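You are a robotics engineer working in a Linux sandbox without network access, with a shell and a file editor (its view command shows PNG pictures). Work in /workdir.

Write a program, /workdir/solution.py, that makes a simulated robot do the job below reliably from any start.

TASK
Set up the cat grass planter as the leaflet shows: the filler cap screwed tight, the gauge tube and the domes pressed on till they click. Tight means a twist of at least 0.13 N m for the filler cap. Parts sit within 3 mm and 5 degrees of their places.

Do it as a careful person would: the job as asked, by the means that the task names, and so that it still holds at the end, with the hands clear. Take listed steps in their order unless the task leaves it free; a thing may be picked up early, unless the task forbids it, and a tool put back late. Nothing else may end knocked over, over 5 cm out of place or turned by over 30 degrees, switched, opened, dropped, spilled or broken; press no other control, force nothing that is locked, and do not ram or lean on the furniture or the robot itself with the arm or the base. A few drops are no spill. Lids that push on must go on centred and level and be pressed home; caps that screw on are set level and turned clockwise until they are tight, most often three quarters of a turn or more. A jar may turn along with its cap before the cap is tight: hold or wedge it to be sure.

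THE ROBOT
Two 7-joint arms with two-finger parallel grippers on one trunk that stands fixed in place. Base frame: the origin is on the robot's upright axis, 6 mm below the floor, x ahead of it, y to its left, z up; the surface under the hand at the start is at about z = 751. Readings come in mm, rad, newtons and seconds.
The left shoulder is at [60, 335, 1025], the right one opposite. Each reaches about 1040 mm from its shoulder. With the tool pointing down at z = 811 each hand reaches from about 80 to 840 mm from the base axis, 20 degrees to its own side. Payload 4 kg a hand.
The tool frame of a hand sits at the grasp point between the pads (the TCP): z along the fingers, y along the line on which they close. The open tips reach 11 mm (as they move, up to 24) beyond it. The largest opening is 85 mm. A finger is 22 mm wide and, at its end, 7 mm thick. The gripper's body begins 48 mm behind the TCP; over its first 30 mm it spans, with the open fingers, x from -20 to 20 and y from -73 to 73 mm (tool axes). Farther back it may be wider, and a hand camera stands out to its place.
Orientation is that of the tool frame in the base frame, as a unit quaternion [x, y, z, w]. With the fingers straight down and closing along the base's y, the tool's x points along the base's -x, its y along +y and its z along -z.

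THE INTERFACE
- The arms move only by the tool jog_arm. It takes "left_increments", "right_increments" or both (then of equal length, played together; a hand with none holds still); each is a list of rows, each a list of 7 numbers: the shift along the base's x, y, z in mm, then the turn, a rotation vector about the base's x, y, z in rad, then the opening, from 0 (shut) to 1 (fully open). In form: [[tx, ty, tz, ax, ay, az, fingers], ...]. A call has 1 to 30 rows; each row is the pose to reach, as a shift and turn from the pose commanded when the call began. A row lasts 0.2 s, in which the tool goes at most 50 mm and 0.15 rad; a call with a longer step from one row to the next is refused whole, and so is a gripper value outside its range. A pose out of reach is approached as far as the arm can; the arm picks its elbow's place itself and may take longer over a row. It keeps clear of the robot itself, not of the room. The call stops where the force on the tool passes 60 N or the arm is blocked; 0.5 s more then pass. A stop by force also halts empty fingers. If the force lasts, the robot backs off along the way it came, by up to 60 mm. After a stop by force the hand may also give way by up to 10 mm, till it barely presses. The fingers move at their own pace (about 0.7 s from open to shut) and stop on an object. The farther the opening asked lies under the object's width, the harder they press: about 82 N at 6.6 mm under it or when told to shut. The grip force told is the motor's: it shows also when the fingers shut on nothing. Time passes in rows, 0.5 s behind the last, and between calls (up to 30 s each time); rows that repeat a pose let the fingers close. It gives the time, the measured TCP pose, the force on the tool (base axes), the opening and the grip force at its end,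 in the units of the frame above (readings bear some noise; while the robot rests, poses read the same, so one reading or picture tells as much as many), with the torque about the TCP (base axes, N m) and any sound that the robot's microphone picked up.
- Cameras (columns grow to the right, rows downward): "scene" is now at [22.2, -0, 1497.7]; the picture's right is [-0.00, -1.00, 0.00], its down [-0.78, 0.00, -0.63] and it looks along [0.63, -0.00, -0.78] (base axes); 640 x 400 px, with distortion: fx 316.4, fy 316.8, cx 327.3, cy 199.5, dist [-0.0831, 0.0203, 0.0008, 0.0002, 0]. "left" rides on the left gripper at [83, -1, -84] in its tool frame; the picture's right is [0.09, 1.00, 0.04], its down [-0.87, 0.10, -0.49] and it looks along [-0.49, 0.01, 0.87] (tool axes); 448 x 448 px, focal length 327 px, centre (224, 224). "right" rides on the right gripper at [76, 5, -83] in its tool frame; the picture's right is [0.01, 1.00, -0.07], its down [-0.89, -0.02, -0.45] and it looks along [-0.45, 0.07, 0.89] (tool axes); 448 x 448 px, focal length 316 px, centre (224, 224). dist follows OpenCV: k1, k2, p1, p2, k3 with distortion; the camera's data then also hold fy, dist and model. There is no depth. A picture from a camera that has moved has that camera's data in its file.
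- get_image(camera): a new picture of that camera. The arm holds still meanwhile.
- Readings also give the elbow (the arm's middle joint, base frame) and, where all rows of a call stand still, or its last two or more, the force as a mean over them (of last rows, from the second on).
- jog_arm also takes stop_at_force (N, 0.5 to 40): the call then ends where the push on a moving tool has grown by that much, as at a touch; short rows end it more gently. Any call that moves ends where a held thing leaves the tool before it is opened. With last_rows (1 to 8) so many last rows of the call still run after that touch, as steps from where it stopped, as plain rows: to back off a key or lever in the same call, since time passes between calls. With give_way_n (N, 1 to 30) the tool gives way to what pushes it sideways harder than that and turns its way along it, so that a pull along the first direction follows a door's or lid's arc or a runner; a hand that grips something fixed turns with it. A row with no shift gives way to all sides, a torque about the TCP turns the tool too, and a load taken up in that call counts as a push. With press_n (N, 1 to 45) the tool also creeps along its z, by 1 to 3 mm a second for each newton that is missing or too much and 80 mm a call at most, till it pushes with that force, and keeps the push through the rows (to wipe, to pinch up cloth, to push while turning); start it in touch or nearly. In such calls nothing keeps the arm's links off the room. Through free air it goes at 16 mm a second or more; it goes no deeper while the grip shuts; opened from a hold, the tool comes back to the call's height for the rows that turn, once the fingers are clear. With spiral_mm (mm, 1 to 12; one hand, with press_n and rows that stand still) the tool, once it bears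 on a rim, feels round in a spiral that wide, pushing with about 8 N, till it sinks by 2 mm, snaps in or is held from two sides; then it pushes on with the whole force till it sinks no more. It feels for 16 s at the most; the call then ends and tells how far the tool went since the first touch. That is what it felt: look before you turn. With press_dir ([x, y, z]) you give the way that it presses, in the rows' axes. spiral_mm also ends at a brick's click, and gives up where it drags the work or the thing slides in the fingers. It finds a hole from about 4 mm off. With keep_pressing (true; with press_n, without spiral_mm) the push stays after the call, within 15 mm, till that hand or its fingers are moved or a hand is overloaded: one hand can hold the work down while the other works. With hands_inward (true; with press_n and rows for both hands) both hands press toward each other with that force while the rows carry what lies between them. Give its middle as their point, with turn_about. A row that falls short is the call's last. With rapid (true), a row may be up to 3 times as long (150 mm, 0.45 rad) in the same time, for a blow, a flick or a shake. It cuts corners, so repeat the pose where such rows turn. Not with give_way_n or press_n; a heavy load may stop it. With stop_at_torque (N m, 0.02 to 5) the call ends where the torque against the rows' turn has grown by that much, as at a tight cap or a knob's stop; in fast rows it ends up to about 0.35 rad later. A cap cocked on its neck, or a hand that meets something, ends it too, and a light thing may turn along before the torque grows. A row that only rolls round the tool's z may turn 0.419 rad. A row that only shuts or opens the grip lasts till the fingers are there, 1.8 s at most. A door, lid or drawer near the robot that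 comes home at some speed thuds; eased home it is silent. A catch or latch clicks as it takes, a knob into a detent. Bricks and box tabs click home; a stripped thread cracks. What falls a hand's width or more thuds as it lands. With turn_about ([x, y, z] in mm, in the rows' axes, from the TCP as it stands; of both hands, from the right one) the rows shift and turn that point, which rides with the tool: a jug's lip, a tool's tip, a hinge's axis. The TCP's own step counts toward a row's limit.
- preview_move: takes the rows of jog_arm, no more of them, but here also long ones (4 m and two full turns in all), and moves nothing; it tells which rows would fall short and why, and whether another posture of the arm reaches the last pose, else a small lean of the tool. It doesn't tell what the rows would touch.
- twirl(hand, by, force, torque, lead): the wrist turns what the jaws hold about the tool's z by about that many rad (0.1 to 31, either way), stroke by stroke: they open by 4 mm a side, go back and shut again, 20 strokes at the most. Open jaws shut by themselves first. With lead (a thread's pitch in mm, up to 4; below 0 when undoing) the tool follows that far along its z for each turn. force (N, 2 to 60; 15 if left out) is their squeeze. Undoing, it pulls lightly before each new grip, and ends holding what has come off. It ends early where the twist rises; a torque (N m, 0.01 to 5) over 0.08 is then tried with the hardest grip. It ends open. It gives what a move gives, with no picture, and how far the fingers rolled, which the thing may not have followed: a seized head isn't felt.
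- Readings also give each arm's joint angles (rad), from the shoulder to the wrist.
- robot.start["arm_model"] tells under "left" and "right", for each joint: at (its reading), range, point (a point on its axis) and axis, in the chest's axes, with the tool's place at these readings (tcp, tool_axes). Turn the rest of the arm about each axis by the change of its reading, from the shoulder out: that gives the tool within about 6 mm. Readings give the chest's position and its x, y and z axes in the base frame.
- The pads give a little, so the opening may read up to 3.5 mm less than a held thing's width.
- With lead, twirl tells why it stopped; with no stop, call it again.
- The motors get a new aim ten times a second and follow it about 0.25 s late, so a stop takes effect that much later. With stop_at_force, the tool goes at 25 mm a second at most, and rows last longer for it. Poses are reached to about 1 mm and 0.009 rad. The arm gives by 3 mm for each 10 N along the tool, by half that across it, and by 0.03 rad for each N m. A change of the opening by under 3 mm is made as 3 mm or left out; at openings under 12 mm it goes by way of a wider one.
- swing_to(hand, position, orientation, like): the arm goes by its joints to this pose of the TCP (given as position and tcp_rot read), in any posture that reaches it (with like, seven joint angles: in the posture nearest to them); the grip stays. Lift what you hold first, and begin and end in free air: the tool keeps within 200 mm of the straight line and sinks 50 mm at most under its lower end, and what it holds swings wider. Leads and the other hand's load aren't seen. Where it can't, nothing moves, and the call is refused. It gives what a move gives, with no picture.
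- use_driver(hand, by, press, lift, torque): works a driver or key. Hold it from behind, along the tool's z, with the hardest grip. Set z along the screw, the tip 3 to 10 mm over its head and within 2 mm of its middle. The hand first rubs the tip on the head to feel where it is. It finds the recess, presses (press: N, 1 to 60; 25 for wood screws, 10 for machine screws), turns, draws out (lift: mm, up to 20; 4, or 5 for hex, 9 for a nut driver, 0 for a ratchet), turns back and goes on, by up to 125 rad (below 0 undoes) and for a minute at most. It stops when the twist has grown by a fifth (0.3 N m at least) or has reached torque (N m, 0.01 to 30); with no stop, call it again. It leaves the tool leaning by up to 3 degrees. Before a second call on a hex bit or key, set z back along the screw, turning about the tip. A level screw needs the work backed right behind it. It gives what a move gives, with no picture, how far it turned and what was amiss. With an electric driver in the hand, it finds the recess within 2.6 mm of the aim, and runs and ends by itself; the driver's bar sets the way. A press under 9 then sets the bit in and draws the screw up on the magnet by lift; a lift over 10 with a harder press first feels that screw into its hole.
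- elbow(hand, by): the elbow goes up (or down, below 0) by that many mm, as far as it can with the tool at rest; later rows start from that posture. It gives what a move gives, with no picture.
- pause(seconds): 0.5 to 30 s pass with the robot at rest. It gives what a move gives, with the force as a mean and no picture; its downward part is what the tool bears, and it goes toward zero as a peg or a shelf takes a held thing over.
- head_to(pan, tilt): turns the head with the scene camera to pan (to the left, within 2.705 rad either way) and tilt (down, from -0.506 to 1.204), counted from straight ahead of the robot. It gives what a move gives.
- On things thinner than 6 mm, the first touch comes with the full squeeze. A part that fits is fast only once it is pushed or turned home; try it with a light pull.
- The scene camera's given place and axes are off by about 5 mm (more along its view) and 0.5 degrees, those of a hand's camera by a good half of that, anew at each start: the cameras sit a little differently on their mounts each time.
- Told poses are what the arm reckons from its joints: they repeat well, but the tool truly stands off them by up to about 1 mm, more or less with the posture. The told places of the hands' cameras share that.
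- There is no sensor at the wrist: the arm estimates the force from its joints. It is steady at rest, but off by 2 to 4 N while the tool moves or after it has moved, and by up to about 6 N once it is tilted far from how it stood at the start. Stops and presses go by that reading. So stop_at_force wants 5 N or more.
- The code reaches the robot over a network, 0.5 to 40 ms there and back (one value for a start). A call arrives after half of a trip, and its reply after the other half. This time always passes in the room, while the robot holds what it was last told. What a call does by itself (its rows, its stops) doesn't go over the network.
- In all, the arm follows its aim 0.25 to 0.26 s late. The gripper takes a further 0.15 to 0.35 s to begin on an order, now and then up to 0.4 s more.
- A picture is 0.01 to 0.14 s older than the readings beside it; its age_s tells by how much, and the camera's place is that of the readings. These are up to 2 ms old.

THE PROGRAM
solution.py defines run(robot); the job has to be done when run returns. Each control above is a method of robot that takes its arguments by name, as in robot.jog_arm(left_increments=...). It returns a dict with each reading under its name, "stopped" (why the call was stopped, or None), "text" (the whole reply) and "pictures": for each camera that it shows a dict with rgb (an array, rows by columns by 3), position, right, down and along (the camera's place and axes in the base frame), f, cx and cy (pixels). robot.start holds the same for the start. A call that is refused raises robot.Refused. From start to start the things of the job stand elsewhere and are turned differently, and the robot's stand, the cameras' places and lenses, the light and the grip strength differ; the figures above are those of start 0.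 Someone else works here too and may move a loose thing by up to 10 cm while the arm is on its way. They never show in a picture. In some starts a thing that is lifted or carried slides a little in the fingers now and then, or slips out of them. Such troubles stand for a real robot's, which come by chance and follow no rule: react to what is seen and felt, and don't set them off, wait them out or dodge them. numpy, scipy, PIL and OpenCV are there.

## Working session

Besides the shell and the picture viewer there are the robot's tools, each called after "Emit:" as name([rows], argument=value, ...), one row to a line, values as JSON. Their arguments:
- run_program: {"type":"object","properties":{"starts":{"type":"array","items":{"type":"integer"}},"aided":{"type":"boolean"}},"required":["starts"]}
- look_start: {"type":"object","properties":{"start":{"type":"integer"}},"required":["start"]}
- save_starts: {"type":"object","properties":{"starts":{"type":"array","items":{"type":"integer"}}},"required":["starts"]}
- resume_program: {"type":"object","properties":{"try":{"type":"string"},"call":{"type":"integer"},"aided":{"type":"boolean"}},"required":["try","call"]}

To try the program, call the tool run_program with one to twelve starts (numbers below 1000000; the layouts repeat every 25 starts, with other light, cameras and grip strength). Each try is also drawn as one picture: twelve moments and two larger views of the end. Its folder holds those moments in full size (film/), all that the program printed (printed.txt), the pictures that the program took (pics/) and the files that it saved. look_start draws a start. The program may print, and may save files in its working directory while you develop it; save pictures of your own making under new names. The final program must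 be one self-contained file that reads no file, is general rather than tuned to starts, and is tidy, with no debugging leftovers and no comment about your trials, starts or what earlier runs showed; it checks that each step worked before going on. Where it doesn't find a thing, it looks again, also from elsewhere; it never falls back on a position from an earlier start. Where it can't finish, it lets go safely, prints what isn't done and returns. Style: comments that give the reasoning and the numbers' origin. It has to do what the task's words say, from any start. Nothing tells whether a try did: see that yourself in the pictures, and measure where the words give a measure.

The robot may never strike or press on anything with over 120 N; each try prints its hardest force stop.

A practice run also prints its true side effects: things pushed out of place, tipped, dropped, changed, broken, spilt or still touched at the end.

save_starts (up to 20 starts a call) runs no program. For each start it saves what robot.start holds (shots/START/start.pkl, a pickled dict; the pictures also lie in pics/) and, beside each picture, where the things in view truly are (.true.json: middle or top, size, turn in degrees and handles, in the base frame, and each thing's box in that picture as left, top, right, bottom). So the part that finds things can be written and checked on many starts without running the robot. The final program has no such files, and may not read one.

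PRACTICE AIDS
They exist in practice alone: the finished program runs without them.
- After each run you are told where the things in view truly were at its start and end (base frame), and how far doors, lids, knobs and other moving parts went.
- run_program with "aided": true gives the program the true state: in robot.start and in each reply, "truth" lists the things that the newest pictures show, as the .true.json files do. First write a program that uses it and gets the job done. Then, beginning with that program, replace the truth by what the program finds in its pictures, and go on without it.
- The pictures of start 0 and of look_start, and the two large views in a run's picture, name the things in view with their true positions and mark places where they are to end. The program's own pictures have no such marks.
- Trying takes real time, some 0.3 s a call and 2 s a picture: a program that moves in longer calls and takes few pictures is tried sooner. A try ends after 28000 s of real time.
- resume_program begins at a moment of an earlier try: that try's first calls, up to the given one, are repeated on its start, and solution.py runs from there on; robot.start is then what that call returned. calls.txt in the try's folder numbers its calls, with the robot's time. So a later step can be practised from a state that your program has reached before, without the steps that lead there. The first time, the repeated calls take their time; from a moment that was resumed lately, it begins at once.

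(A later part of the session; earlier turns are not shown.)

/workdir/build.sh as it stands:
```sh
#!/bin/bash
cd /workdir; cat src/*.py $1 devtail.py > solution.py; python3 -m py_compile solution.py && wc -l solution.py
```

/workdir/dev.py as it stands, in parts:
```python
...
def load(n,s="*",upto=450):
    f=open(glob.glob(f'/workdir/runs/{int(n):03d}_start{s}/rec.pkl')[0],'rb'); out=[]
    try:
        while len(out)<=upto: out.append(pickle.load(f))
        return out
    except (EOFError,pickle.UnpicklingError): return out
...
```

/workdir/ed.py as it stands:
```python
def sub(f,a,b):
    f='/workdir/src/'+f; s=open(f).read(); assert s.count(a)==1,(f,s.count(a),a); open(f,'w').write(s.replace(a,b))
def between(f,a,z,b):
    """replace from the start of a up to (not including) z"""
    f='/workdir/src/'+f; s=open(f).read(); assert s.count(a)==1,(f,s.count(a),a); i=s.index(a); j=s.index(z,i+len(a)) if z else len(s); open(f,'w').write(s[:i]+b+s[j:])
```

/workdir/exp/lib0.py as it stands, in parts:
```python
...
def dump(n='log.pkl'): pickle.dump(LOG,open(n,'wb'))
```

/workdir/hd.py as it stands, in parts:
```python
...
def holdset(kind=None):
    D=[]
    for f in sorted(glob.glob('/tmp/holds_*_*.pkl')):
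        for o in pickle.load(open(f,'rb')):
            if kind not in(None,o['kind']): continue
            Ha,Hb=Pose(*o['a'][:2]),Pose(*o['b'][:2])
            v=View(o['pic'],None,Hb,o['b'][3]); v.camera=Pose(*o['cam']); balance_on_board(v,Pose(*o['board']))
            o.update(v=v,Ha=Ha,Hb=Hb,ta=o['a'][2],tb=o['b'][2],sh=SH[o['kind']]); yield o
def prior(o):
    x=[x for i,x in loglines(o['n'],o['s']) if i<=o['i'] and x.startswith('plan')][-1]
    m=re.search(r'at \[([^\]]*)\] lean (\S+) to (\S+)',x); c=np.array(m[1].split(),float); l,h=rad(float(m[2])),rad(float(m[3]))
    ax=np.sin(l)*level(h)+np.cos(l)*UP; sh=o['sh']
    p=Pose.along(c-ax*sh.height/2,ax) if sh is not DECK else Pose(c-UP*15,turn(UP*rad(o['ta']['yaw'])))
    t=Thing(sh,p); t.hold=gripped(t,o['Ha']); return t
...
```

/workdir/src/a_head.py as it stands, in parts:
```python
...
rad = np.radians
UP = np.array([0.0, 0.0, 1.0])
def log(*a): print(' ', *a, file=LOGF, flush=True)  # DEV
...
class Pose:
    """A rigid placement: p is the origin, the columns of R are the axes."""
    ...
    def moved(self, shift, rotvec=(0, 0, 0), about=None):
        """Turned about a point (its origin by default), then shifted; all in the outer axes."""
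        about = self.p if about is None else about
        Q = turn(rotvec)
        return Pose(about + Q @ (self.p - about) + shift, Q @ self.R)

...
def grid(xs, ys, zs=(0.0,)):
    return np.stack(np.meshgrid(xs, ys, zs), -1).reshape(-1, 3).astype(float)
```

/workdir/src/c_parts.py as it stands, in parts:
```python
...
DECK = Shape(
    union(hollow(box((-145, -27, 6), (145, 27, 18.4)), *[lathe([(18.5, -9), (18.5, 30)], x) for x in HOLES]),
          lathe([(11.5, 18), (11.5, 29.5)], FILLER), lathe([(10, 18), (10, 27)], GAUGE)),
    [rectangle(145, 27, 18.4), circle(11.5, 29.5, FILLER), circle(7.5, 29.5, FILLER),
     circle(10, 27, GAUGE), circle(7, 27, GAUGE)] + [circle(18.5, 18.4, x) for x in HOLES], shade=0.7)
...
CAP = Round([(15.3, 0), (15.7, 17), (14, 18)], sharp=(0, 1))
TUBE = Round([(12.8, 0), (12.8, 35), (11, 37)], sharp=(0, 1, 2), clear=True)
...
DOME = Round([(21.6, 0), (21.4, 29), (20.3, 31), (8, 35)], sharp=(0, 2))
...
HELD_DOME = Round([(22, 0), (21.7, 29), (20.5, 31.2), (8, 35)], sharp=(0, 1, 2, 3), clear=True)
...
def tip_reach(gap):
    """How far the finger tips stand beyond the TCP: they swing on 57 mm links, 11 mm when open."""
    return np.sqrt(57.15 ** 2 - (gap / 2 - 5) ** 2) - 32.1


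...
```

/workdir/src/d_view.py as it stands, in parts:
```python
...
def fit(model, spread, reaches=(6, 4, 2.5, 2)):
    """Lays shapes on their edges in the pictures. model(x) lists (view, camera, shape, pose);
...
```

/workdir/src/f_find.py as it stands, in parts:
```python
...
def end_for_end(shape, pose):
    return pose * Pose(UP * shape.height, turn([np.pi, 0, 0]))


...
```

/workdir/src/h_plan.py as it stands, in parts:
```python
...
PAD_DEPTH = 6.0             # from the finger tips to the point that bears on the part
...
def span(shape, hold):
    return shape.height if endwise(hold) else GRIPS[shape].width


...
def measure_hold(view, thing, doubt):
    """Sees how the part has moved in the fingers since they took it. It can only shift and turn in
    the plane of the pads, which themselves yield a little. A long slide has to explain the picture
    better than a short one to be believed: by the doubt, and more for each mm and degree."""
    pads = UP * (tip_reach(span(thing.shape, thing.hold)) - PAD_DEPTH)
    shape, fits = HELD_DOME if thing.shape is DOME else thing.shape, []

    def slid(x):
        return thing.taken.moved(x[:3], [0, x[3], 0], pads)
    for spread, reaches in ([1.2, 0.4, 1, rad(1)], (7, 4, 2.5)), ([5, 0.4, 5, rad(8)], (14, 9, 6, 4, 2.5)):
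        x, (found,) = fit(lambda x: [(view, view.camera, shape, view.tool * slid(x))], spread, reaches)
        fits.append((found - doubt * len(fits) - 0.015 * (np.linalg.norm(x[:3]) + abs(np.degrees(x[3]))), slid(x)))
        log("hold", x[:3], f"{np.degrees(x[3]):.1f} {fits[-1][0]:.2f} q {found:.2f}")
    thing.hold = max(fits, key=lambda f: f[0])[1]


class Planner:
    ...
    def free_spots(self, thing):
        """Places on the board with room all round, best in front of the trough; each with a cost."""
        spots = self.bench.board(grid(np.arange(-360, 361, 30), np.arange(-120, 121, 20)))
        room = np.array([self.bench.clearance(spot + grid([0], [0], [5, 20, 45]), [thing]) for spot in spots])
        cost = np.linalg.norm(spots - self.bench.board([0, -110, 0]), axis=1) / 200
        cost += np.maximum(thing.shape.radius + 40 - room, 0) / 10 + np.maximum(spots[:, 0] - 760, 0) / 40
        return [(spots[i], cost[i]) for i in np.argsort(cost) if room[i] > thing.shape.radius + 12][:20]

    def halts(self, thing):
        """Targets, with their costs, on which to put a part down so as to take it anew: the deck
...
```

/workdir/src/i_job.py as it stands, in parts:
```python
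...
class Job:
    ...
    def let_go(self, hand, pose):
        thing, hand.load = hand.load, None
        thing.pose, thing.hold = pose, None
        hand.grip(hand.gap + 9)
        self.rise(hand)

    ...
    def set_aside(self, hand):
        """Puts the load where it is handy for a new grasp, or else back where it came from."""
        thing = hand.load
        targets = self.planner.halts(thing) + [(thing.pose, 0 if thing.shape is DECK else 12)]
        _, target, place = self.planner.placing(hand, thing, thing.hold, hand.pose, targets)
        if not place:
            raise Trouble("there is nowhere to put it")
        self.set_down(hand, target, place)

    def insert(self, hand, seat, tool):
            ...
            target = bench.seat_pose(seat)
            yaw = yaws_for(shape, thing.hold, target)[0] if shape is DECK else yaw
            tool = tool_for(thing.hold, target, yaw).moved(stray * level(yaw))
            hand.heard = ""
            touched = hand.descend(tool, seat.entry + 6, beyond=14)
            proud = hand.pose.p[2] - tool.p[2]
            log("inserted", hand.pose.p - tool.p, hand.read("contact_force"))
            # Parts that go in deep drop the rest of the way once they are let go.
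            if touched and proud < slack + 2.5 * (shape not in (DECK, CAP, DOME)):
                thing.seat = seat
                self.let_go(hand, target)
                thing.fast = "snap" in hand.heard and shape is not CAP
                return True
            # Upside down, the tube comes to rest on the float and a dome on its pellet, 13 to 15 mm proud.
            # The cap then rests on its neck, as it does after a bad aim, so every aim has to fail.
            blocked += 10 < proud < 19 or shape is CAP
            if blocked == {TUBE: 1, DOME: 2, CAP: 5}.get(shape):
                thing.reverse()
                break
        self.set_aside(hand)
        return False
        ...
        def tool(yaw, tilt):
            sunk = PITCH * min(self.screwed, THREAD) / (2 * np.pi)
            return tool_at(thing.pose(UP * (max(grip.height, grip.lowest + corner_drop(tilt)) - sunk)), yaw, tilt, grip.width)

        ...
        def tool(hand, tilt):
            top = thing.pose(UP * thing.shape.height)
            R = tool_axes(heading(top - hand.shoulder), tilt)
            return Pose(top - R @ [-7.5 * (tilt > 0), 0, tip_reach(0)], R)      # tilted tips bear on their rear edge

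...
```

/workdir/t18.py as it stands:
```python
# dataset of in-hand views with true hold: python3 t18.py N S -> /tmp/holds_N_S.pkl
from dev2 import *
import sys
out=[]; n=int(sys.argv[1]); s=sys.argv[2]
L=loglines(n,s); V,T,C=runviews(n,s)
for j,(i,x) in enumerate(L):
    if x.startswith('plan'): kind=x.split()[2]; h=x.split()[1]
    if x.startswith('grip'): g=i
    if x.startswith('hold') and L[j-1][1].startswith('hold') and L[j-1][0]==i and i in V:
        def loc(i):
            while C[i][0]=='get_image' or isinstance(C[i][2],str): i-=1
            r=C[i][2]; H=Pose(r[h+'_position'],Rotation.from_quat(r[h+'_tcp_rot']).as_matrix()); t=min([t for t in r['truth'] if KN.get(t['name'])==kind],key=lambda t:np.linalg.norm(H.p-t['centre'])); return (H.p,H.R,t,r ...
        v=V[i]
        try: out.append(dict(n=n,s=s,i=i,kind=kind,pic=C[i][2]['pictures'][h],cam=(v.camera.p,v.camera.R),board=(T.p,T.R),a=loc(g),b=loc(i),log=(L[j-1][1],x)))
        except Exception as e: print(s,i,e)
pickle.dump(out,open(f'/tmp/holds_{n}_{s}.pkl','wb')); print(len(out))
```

```bash
cd /workdir && for d in runs/0{27,30,31,32,33}_start*; do n=${d:5:3}; s=${d#*start}; [ $n$s = 032311 -o $n$s = 030291 ] || python3 t18.py $((10#$n)) $s >/dev/null 2>&1; done; ls /tmp/holds_* | wc -l
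cat > t38.py <<'EOF'
from hd import *
import io,dev
dev.LOGF=io.StringIO()
def third(view,thing):
    pads = UP * (tip_reach(span(thing.shape, thing.hold)) - PAD_DEPTH)
    shape = HELD_DOME if thing.shape is DOME else thing.shape
    shifts=grid(np.arange(-15,16,1.),[0],np.arange(-15,16,1.))
    turns=[thing.taken.moved(0,[0,a,0],pads) for a in rad([-16,-8,0,8,16])]
    score=np.array([view.score(shape,view.tool*h,shifts@view.tool.R.T,1.5) for h in turns])-0.01*np.linalg.norm(shifts,axis=1)
    a,i=np.unravel_index(score.argmax(),score.shape)
    x0=np.array([*shifts[i],rad(8*(a-2))])
    def slid(x): return thing.taken.moved(x[:3],[0,x[3],0],pads)
    x,(f,)=fit(lambda x:[(view,view.camera,shape,view.tool*slid(x+x0))],[4,.4,4,rad(6)],(6,4,2.5))
    return x+x0,f,slid(x+x0)
out=[]
for o in holdset():
    t=prior(o); t.taken=t.hold; measure_hold(o['v'],t,.12)
    def err(h):
        P=o['Hb']*h; return np.array([*((P(UP*o['tb']['size'][2]/2)-o['tb']['centre'])@o['Hb'].R)[[0,2]], min(abs(np.degrees(P.lean)-o['tb']['tilt']),abs(180-np.degrees(P.lean)-o['tb']['tilt']))]).round(1)
    L=dev.LOGF.getvalue().splitlines(); dev.LOGF=io.StringIO()
    q=[float(l.split()[-1]) for l in L]; m=max(float(l.split()[-3]) for l in L)
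    x,f,h=third(o['v'],t)
    out.append((o['s'],o['i'],o['kind'],q,m,err(t.taken),err(t.hold),x,f,err(h)))
pickle.dump(out,open('/tmp/third.pkl','wb')); print(len(out))
for s,i,k,q,m,e0,e,x,f,e3 in out:
    m3=f-.12-.015*(np.linalg.norm(x[:3])+abs(np.degrees(x[3])))
    if np.abs(e[:2]).max()>3.5 or (m3>m and np.abs(e3-e).max()>2): print(s,i,k,q,m,'prior',e0,'fit',e,'| third',round(f,2),round(m3,2),e3)
EOF
timeout 560 python3 t38.py | sed 's/  */ /g'
```

```text
88
1321
200 198 tube [0.47, 0.72] 0.46 prior [ 2.4 3.6 21.7] fit [ 3.2 4.1 21.7] | third 0.86 0.53 [ 5.8 -0.5 13.6]
200 204 tube [0.38, 0.73] 0.4 prior [ 2.9 3.2 21.6] fit [ 5.7 -0.6 12.7] | third 0.76 0.33 [ 3.9 -1.3 5.6]
205 163 tube [0.14, 0.33] 0.14 prior [ 0.3 -0.9 0. ] fit [-1.5 -3.5 1.6] | third 0.49 0.17 [-0.7 4.6 8.1]
217 374 dome [0.24, 0.51] 0.24 prior [-1.7 -1.2 0.6] fit [-1.6 -1.2 0.6] | third 0.59 0.4 [-2.2 2.9 0.3]
220 420 dome [0.16, 0.42] 0.15 prior [3.5 2.6 0.8] fit [-0.3 5.1 5.2] | third 0.71 0.52 [ 0.4 -0.3 0.3]
228 163 tube [0.62, 0.79] 0.61 prior [ 0.6 -0.9 2.7] fit [ 2.8 -4.2 2.9] | third 0.79 0.61 [ 2.8 -4.2 2.9]
247 140 tube [0.35, 0.43] 0.34 prior [ 3.9 -0.6 1.7] fit [ 4.1 -0.5 1.7] | third 0.82 0.57 [ 4.4 -1.7 5.5]
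247 146 tube [0.35, 0.32] 0.34 prior [ 1.3 -0.5 2. ] fit [ 1.3 -0.5 1.9] | third 0.76 0.58 [ 0.5 -3.8 1.2]
247 321 dome [0.11, 0.34] 0.13 prior [3.5 4.4 2.7] fit [-0.7 6. 1.5] | third 0.58 0.3 [-0.7 1.9 2.8]
250 132 tube [0.26, 0.46] 0.26 prior [-1.5 0.5 0.3] fit [-4.7 2.2 0.5] | third 0.43 0.16 [-3.4 -0. 7.6]
246 132 tube [0.39, 0.57] 0.38 prior [-2.1 -1.1 0.4] fit [-4.2 3.3 0.4] | third 0.57 0.24 [-4.5 3.7 0.4]
246 315 dome [0.21, 0.34] 0.2 prior [-0.6 5.6 0.6] fit [-1. 5.5 0.6] | third 0.6 0.36 [-0.3 -0.2 0.6]
270 393 dome [0.47, 0.63] 0.46 prior [-0.1 1.5 6.8] fit [0.1 1.4 6.3] | third 0.72 0.48 [-0.4 1.4 0.9]
274 247 pellet [0.57, 0.7] 0.56 prior [ 1. -3.8 0.1] fit [ 0.5 -3.9 0.1] | third 0.65 0.47 [-0.4 -2.4 0.6]
280 41 tube [0.26, 0.58] 0.26 prior [-1.3 1.6 15.9] fit [-3.9 3.4 6.7] | third 0.68 0.33 [-1.7 0.1 0.4]
291 124 tube [0.4, 0.54] 0.39 prior [0.9 0.4 0.2] fit [0.5 0.4 0.5] | third 0.59 0.39 [-2.4 4.2 0.2]
299 150 tube [0.58, 0.61] 0.57 prior [ 1.5 -0.8 0.9] fit [ 1.6 -1.1 0.4] | third 0.87 0.62 [2.6 0.7 6.5]
313 146 tube [0.53, 0.28] 0.52 prior [2.5 1. 2.8] fit [2.1 0.7 2.8] | third 0.86 0.69 [ 1.3 -2.2 3. ]
313 162 tube [0.01, 0.19] 0.01 prior [-11.8 -8.1 13.6] fit [-12. -8.1 13.6] | third 0.89 0.47 [-1.2 -1.3 6.2]
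313 167 tube [0.02, 0.1] 0.02 prior [-11.1 -7.4 7.2] fit [-11.1 -7.4 7.2] | third 0.91 0.48 [ 0.4 -0.7 0.3]
313 173 tube [0.12, 0.11] 0.12 prior [-10.5 -6.2 2.1] fit [-10.5 -6.2 2.1] | third 0.55 0.11 [-2.9 6.6 9.5]
313 176 tube [0.02, 0.2] -0.0 prior [-10. -6. 0.1] fit [-10.9 -6.6 0. ] | third 0.62 0.19 [1.1 1.9 8.2]
315 293 dome [0.22, 0.27] 0.21 prior [ 3.4 -13.2 0.4] fit [ 4.2 -13. 0.2] | third 0.61 0.15 [-1. 0.4 6.3]
317 146 tube [0.11, 0.57] 0.34 prior [1.5 3.4 2.7] fit [ 0.4 -1.7 1.3] | third 0.68 0.37 [ 0.1 -1.9 3.9]
317 165 tube [0.51, 0.77] 0.59 prior [0.1 0. 2.7] fit [ 0.7 -3.8 2.8] | third 0.88 0.61 [ 1.8 -1.7 5.1]
```

```bash
cd /workdir && python3 - <<'EOF'
import pickle,numpy as np
D=pickle.load(open('/tmp/third.pkl','rb'))
def ev(name,rule):
    E=np.array([e3 if rule(q,m,f,np.linalg.norm(x[:3])+abs(np.degrees(x[3]))) else e for s,i,k,q,m,e0,e,x,f,e3 in D]); n=np.hypot(E[:,0],E[:,1])
    print(name,n.mean().round(3),[(n>t).sum() for t in (3,4,5,7)],(E[:,2]>5).sum())
ev('now',lambda *a:False)
for d in (.12,.18,.24,.3):
  for cap in (10,99):
    ev(f'd{d} cap{cap}',lambda q,m,f,l: f-d-.015*min(l,cap)>m)
    ev(f'   poor',lambda q,m,f,l: q[0]<.3 and f-d-.015*min(l,cap)>m)
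EOF
```

```text
now 0.982 [np.int64(30), np.int64(16), np.int64(14), np.int64(5)] 9
d0.12 cap10 0.977 [np.int64(33), np.int64(18), np.int64(12), np.int64(6)] 22
   poor 0.935 [np.int64(25), np.int64(9), np.int64(6), np.int64(1)] 12
d0.12 cap99 0.952 [np.int64(24), np.int64(11), np.int64(7), np.int64(2)] 10
   poor 0.944 [np.int64(24), np.int64(10), np.int64(7), np.int64(2)] 8
d0.18 cap10 0.945 [np.int64(26), np.int64(11), np.int64(7), np.int64(3)] 13
   poor 0.931 [np.int64(23), np.int64(9), np.int64(6), np.int64(1)] 10
d0.18 cap99 0.946 [np.int64(25), np.int64(9), np.int64(7), np.int64(2)] 8
   poor 0.944 [np.int64(24), np.int64(9), np.int64(7), np.int64(2)] 7
d0.24 cap10 0.933 [np.int64(24), np.int64(8), np.int64(6), np.int64(1)] 10
   poor 0.93 [np.int64(23), np.int64(8), np.int64(6), np.int64(1)] 9
d0.24 cap99 0.949 [np.int64(26), np.int64(10), np.int64(8), np.int64(2)] 9
   poor 0.946 [np.int64(25), np.int64(10), np.int64(8), np.int64(2)] 8
d0.3 cap10 0.954 [np.int64(27), np.int64(12), np.int64(10), np.int64(2)] 9
   poor 0.952 [np.int64(26), np.int64(12), np.int64(10), np.int64(2)] 8
d0.3 cap99 0.954 [np.int64(27), np.int64(12), np.int64(10), np.int64(2)] 9
   poor 0.952 [np.int64(26), np.int64(12), np.int64(10), np.int64(2)] 8
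```

```bash
cd /workdir && cat > /tmp/e7.py <<'EOF'
from ed import *
between('h_plan.py', '    for spread, reaches in ([1.2, 0.4, 1, rad(1)]', '        log("hold"', '''
    shifts, angles = grid(np.arange(-15, 16), [0], np.arange(-15, 16)), rad([-16, -8, 0, 8, 16])
    score = np.array([view.score(shape, view.tool * slid([0, 0, 0, a]), shifts @ view.tool.R.T, 1.5) for a in angles])
    a, i = np.unravel_index((score - 0.01 * np.linalg.norm(shifts, axis=1)).argmax(), score.shape)
    for guess, spread, reaches in ((0, [1.2, 0.4, 1, rad(1)], (7, 4, 2.5)),
                                   (0, [5, 0.4, 5, rad(8)], (14, 9, 6, 4, 2.5)),
                                   ([*shifts[i], angles[a]], [4, 0.4, 4, rad(6)], (6, 4, 2.5))):
        x, (found,) = fit(lambda x: [(view, view.camera, shape, view.tool * slid(x + guess))], spread, reaches)
        x += guess
        length = min(np.linalg.norm(x[:3]) + abs(np.degrees(x[3])), 10 if len(fits) > 1 else 99)
        fits.append((found - doubt * len(fits) - 0.015 * length, slid(x)))
''')
sub('h_plan.py', '''        length = min(np.linalg.norm(x[:3]) + abs(np.degrees(x[3])), 10 if len(fits) > 1 else 99)
        fits.append((found - doubt * len(fits) - 0.015 * length, slid(x)))
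''', '''        length = np.linalg.norm(x[:3]) + abs(np.degrees(x[3]))
        fits.append((found - min(doubt * len(fits) + 0.015 * length, doubt + 0.27), slid(x)))
''')
sub('i_job.py', '''            if touched and proud < slack + 2.5 * (shape not in (DECK, CAP, DOME)):
                thing.seat = seat
                self.let_go(hand, target)
                thing.fast = "snap" in hand.heard and shape is not CAP
''', '''            down = touched and proud < slack + 2.5 * (shape not in (DECK, CAP, DOME))
            if down or "snap" in hand.heard:
                thing.seat = seat
                self.let_go(hand, target)
                thing.fast = "snap" in hand.heard and shape is not CAP
''')
sub('i_job.py', '''        """Puts the load where it is handy for a new grasp, or else back where it came from."""
        thing = hand.load
        targets = self.planner.halts(thing) + [(thing.pose, 0 if thing.shape is DECK else 12)]
''', '''        """Puts the load where it is handy for a new grasp; or else back where it came from, or on its head."""
        thing = hand.load
        targets = self.planner.halts(thing) + [(thing.pose, 0 if thing.shape is DECK else 12)]
        if thing.shape in (CAP, TUBE, DOME):
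            targets += [(end_for_end(thing.shape, Pose(spot)), cost + 14) for spot, cost in self.planner.free_spots(thing)]
''')
EOF
PYTHONPATH=/workdir python3 /tmp/e7.py; ./build.sh; cat > t39.py <<'EOF'
from hd import *
import io,dev
dev.LOGF=io.StringIO(); E=[]
for o in holdset():
    t=prior(o); t.taken=t.hold; measure_hold(o['v'],t,.12)
    P=o['Hb']*t.hold; E.append(np.hypot(*((P(UP*o['tb']['size'][2]/2)-o['tb']['centre'])@o['Hb'].R)[[0,2]]))
E=np.array(E); print(E.mean(),[(E>t).sum() for t in (3,4,5,7)])
EOF
python3 t39.py; grep -h "snap" runs/03[123]*/log.txt | grep -v "pressed\|reply: None" | cut -c1-60
```

```text
1892 solution.py
0.9322545773211047 [np.int64(25), np.int64(8), np.int64(6), np.int64(1)]
[323]    reply: stopped in row 15 (right hand): the arm was 
[134]    reply: stopped in row 15 (left hand): the arm was b
[292]    reply: stopped in row 15 (right hand): the arm was 
[176]    reply: stopped in row 15 (left hand): the arm was b
[302]    reply: stopped in row 15 (left hand): the arm was b
[322]    reply: stopped in row 15 (left hand): the arm was b
[358]    reply: stopped in row 15 (left hand): the arm was b
[194]    reply: stopped in row 8 (right hand): the force on 
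[310]    reply: stopped in row 11 (right hand): the force on
[324]    reply: stopped in row 10 (right hand): the force on
[341]    reply: stopped in row 10 (left hand): the force on 
[165]    reply: stopped in row 15 (left hand): the arm was b
[326]    reply: stopped in row 15 (left hand): the arm was b
[348]    reply: stopped in row 9 (right hand): the force on 
[183]    reply: stopped in row 8 (right hand): the force on 
[262]    reply: stopped in row 7 (left hand): the force on t
[299]    reply: stopped in row 10 (left hand): the force on 
[315]    reply: stopped in row 10 (right hand): the force on
[332]    reply: stopped in row 10 (left hand): the force on 
[354]    reply: stopped in row 15 (right hand): the arm was 
[370]    reply: stopped in row 10 (left hand): the force on 
[301]    reply: stopped in row 9 (right hand): the force on 
[346]    reply: stopped in row 15 (left hand): the arm was b
[190]    reply: stopped in row 15 (left hand): the arm was b
[338]    reply: stopped in row 15 (left hand): the arm was b
[353]    reply: stopped in row 11 (right hand): the force on
[319]    reply: stopped in row 9 (left hand): the force on t
[187]    reply: stopped in row 9 (left hand): the force on t
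[315]    reply: stopped in row 10 (left hand): the force on 
[366]    reply: stopped in row 11 (left hand): the force on 
[195]    reply: stopped in row 9 (right hand): the force on 
[330]    reply: stopped in row 9 (right hand): the force on 
[148]    reply: stopped in row 9 (left hand): the force on t
[266]    reply: stopped in row 10 (left hand): the force on 
[312]    reply: stopped in row 15 (right hand): the arm was 
[159]    reply: stopped in row 15 (right hand): the arm was 
[328]    reply: stopped in row 15 (right hand): the arm was 
[287]    reply: stopped in row 15 (right hand): the arm was 
[320]    reply: stopped in row 15 (left hand): the arm was b
[342]    reply: stopped in row 15 (right hand): the arm was 
[365]    reply: stopped in row 15 (left hand): the arm was b
[395]    reply: stopped in row 15 (right hand): the arm was 
[167]    reply: stopped in row 15 (left hand): the arm was b
[282]    reply: stopped in row 10 (left hand): the force on 
[296]    reply: stopped in row 10 (left hand): the force on 
[322]    reply: stopped in row 10 (left hand): the force on 
[163]    reply: stopped in row 15 (right hand): the arm was 
[281]    reply: stopped in row 9 (left hand): the force on t
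[296]    reply: stopped in row 6 (left hand): the force on t
[352]    reply: stopped in row 10 (left hand): the force on 
[135]    reply: stopped in row 8 (left hand): the force on t
[243]    reply: stopped in row 10 (left hand): the force on 
[257]    reply: stopped in row 10 (left hand): the force on 
[273]    reply: stopped in row 10 (right hand): the force on
[238]    reply: stopped in row 15 (left hand): the arm was b
[424]    reply: stopped in row 15 (left hand): the arm was b
[172]    reply: stopped in row 9 (right hand): the force on 
[295]    reply: stopped in row 15 (right hand): the arm was 
[349]    reply: stopped in row 10 (right hand): the force on
[157]    reply: stopped in row 9 (left hand): the force on t
[341]    reply: stopped in row 10 (right hand): the force on
```

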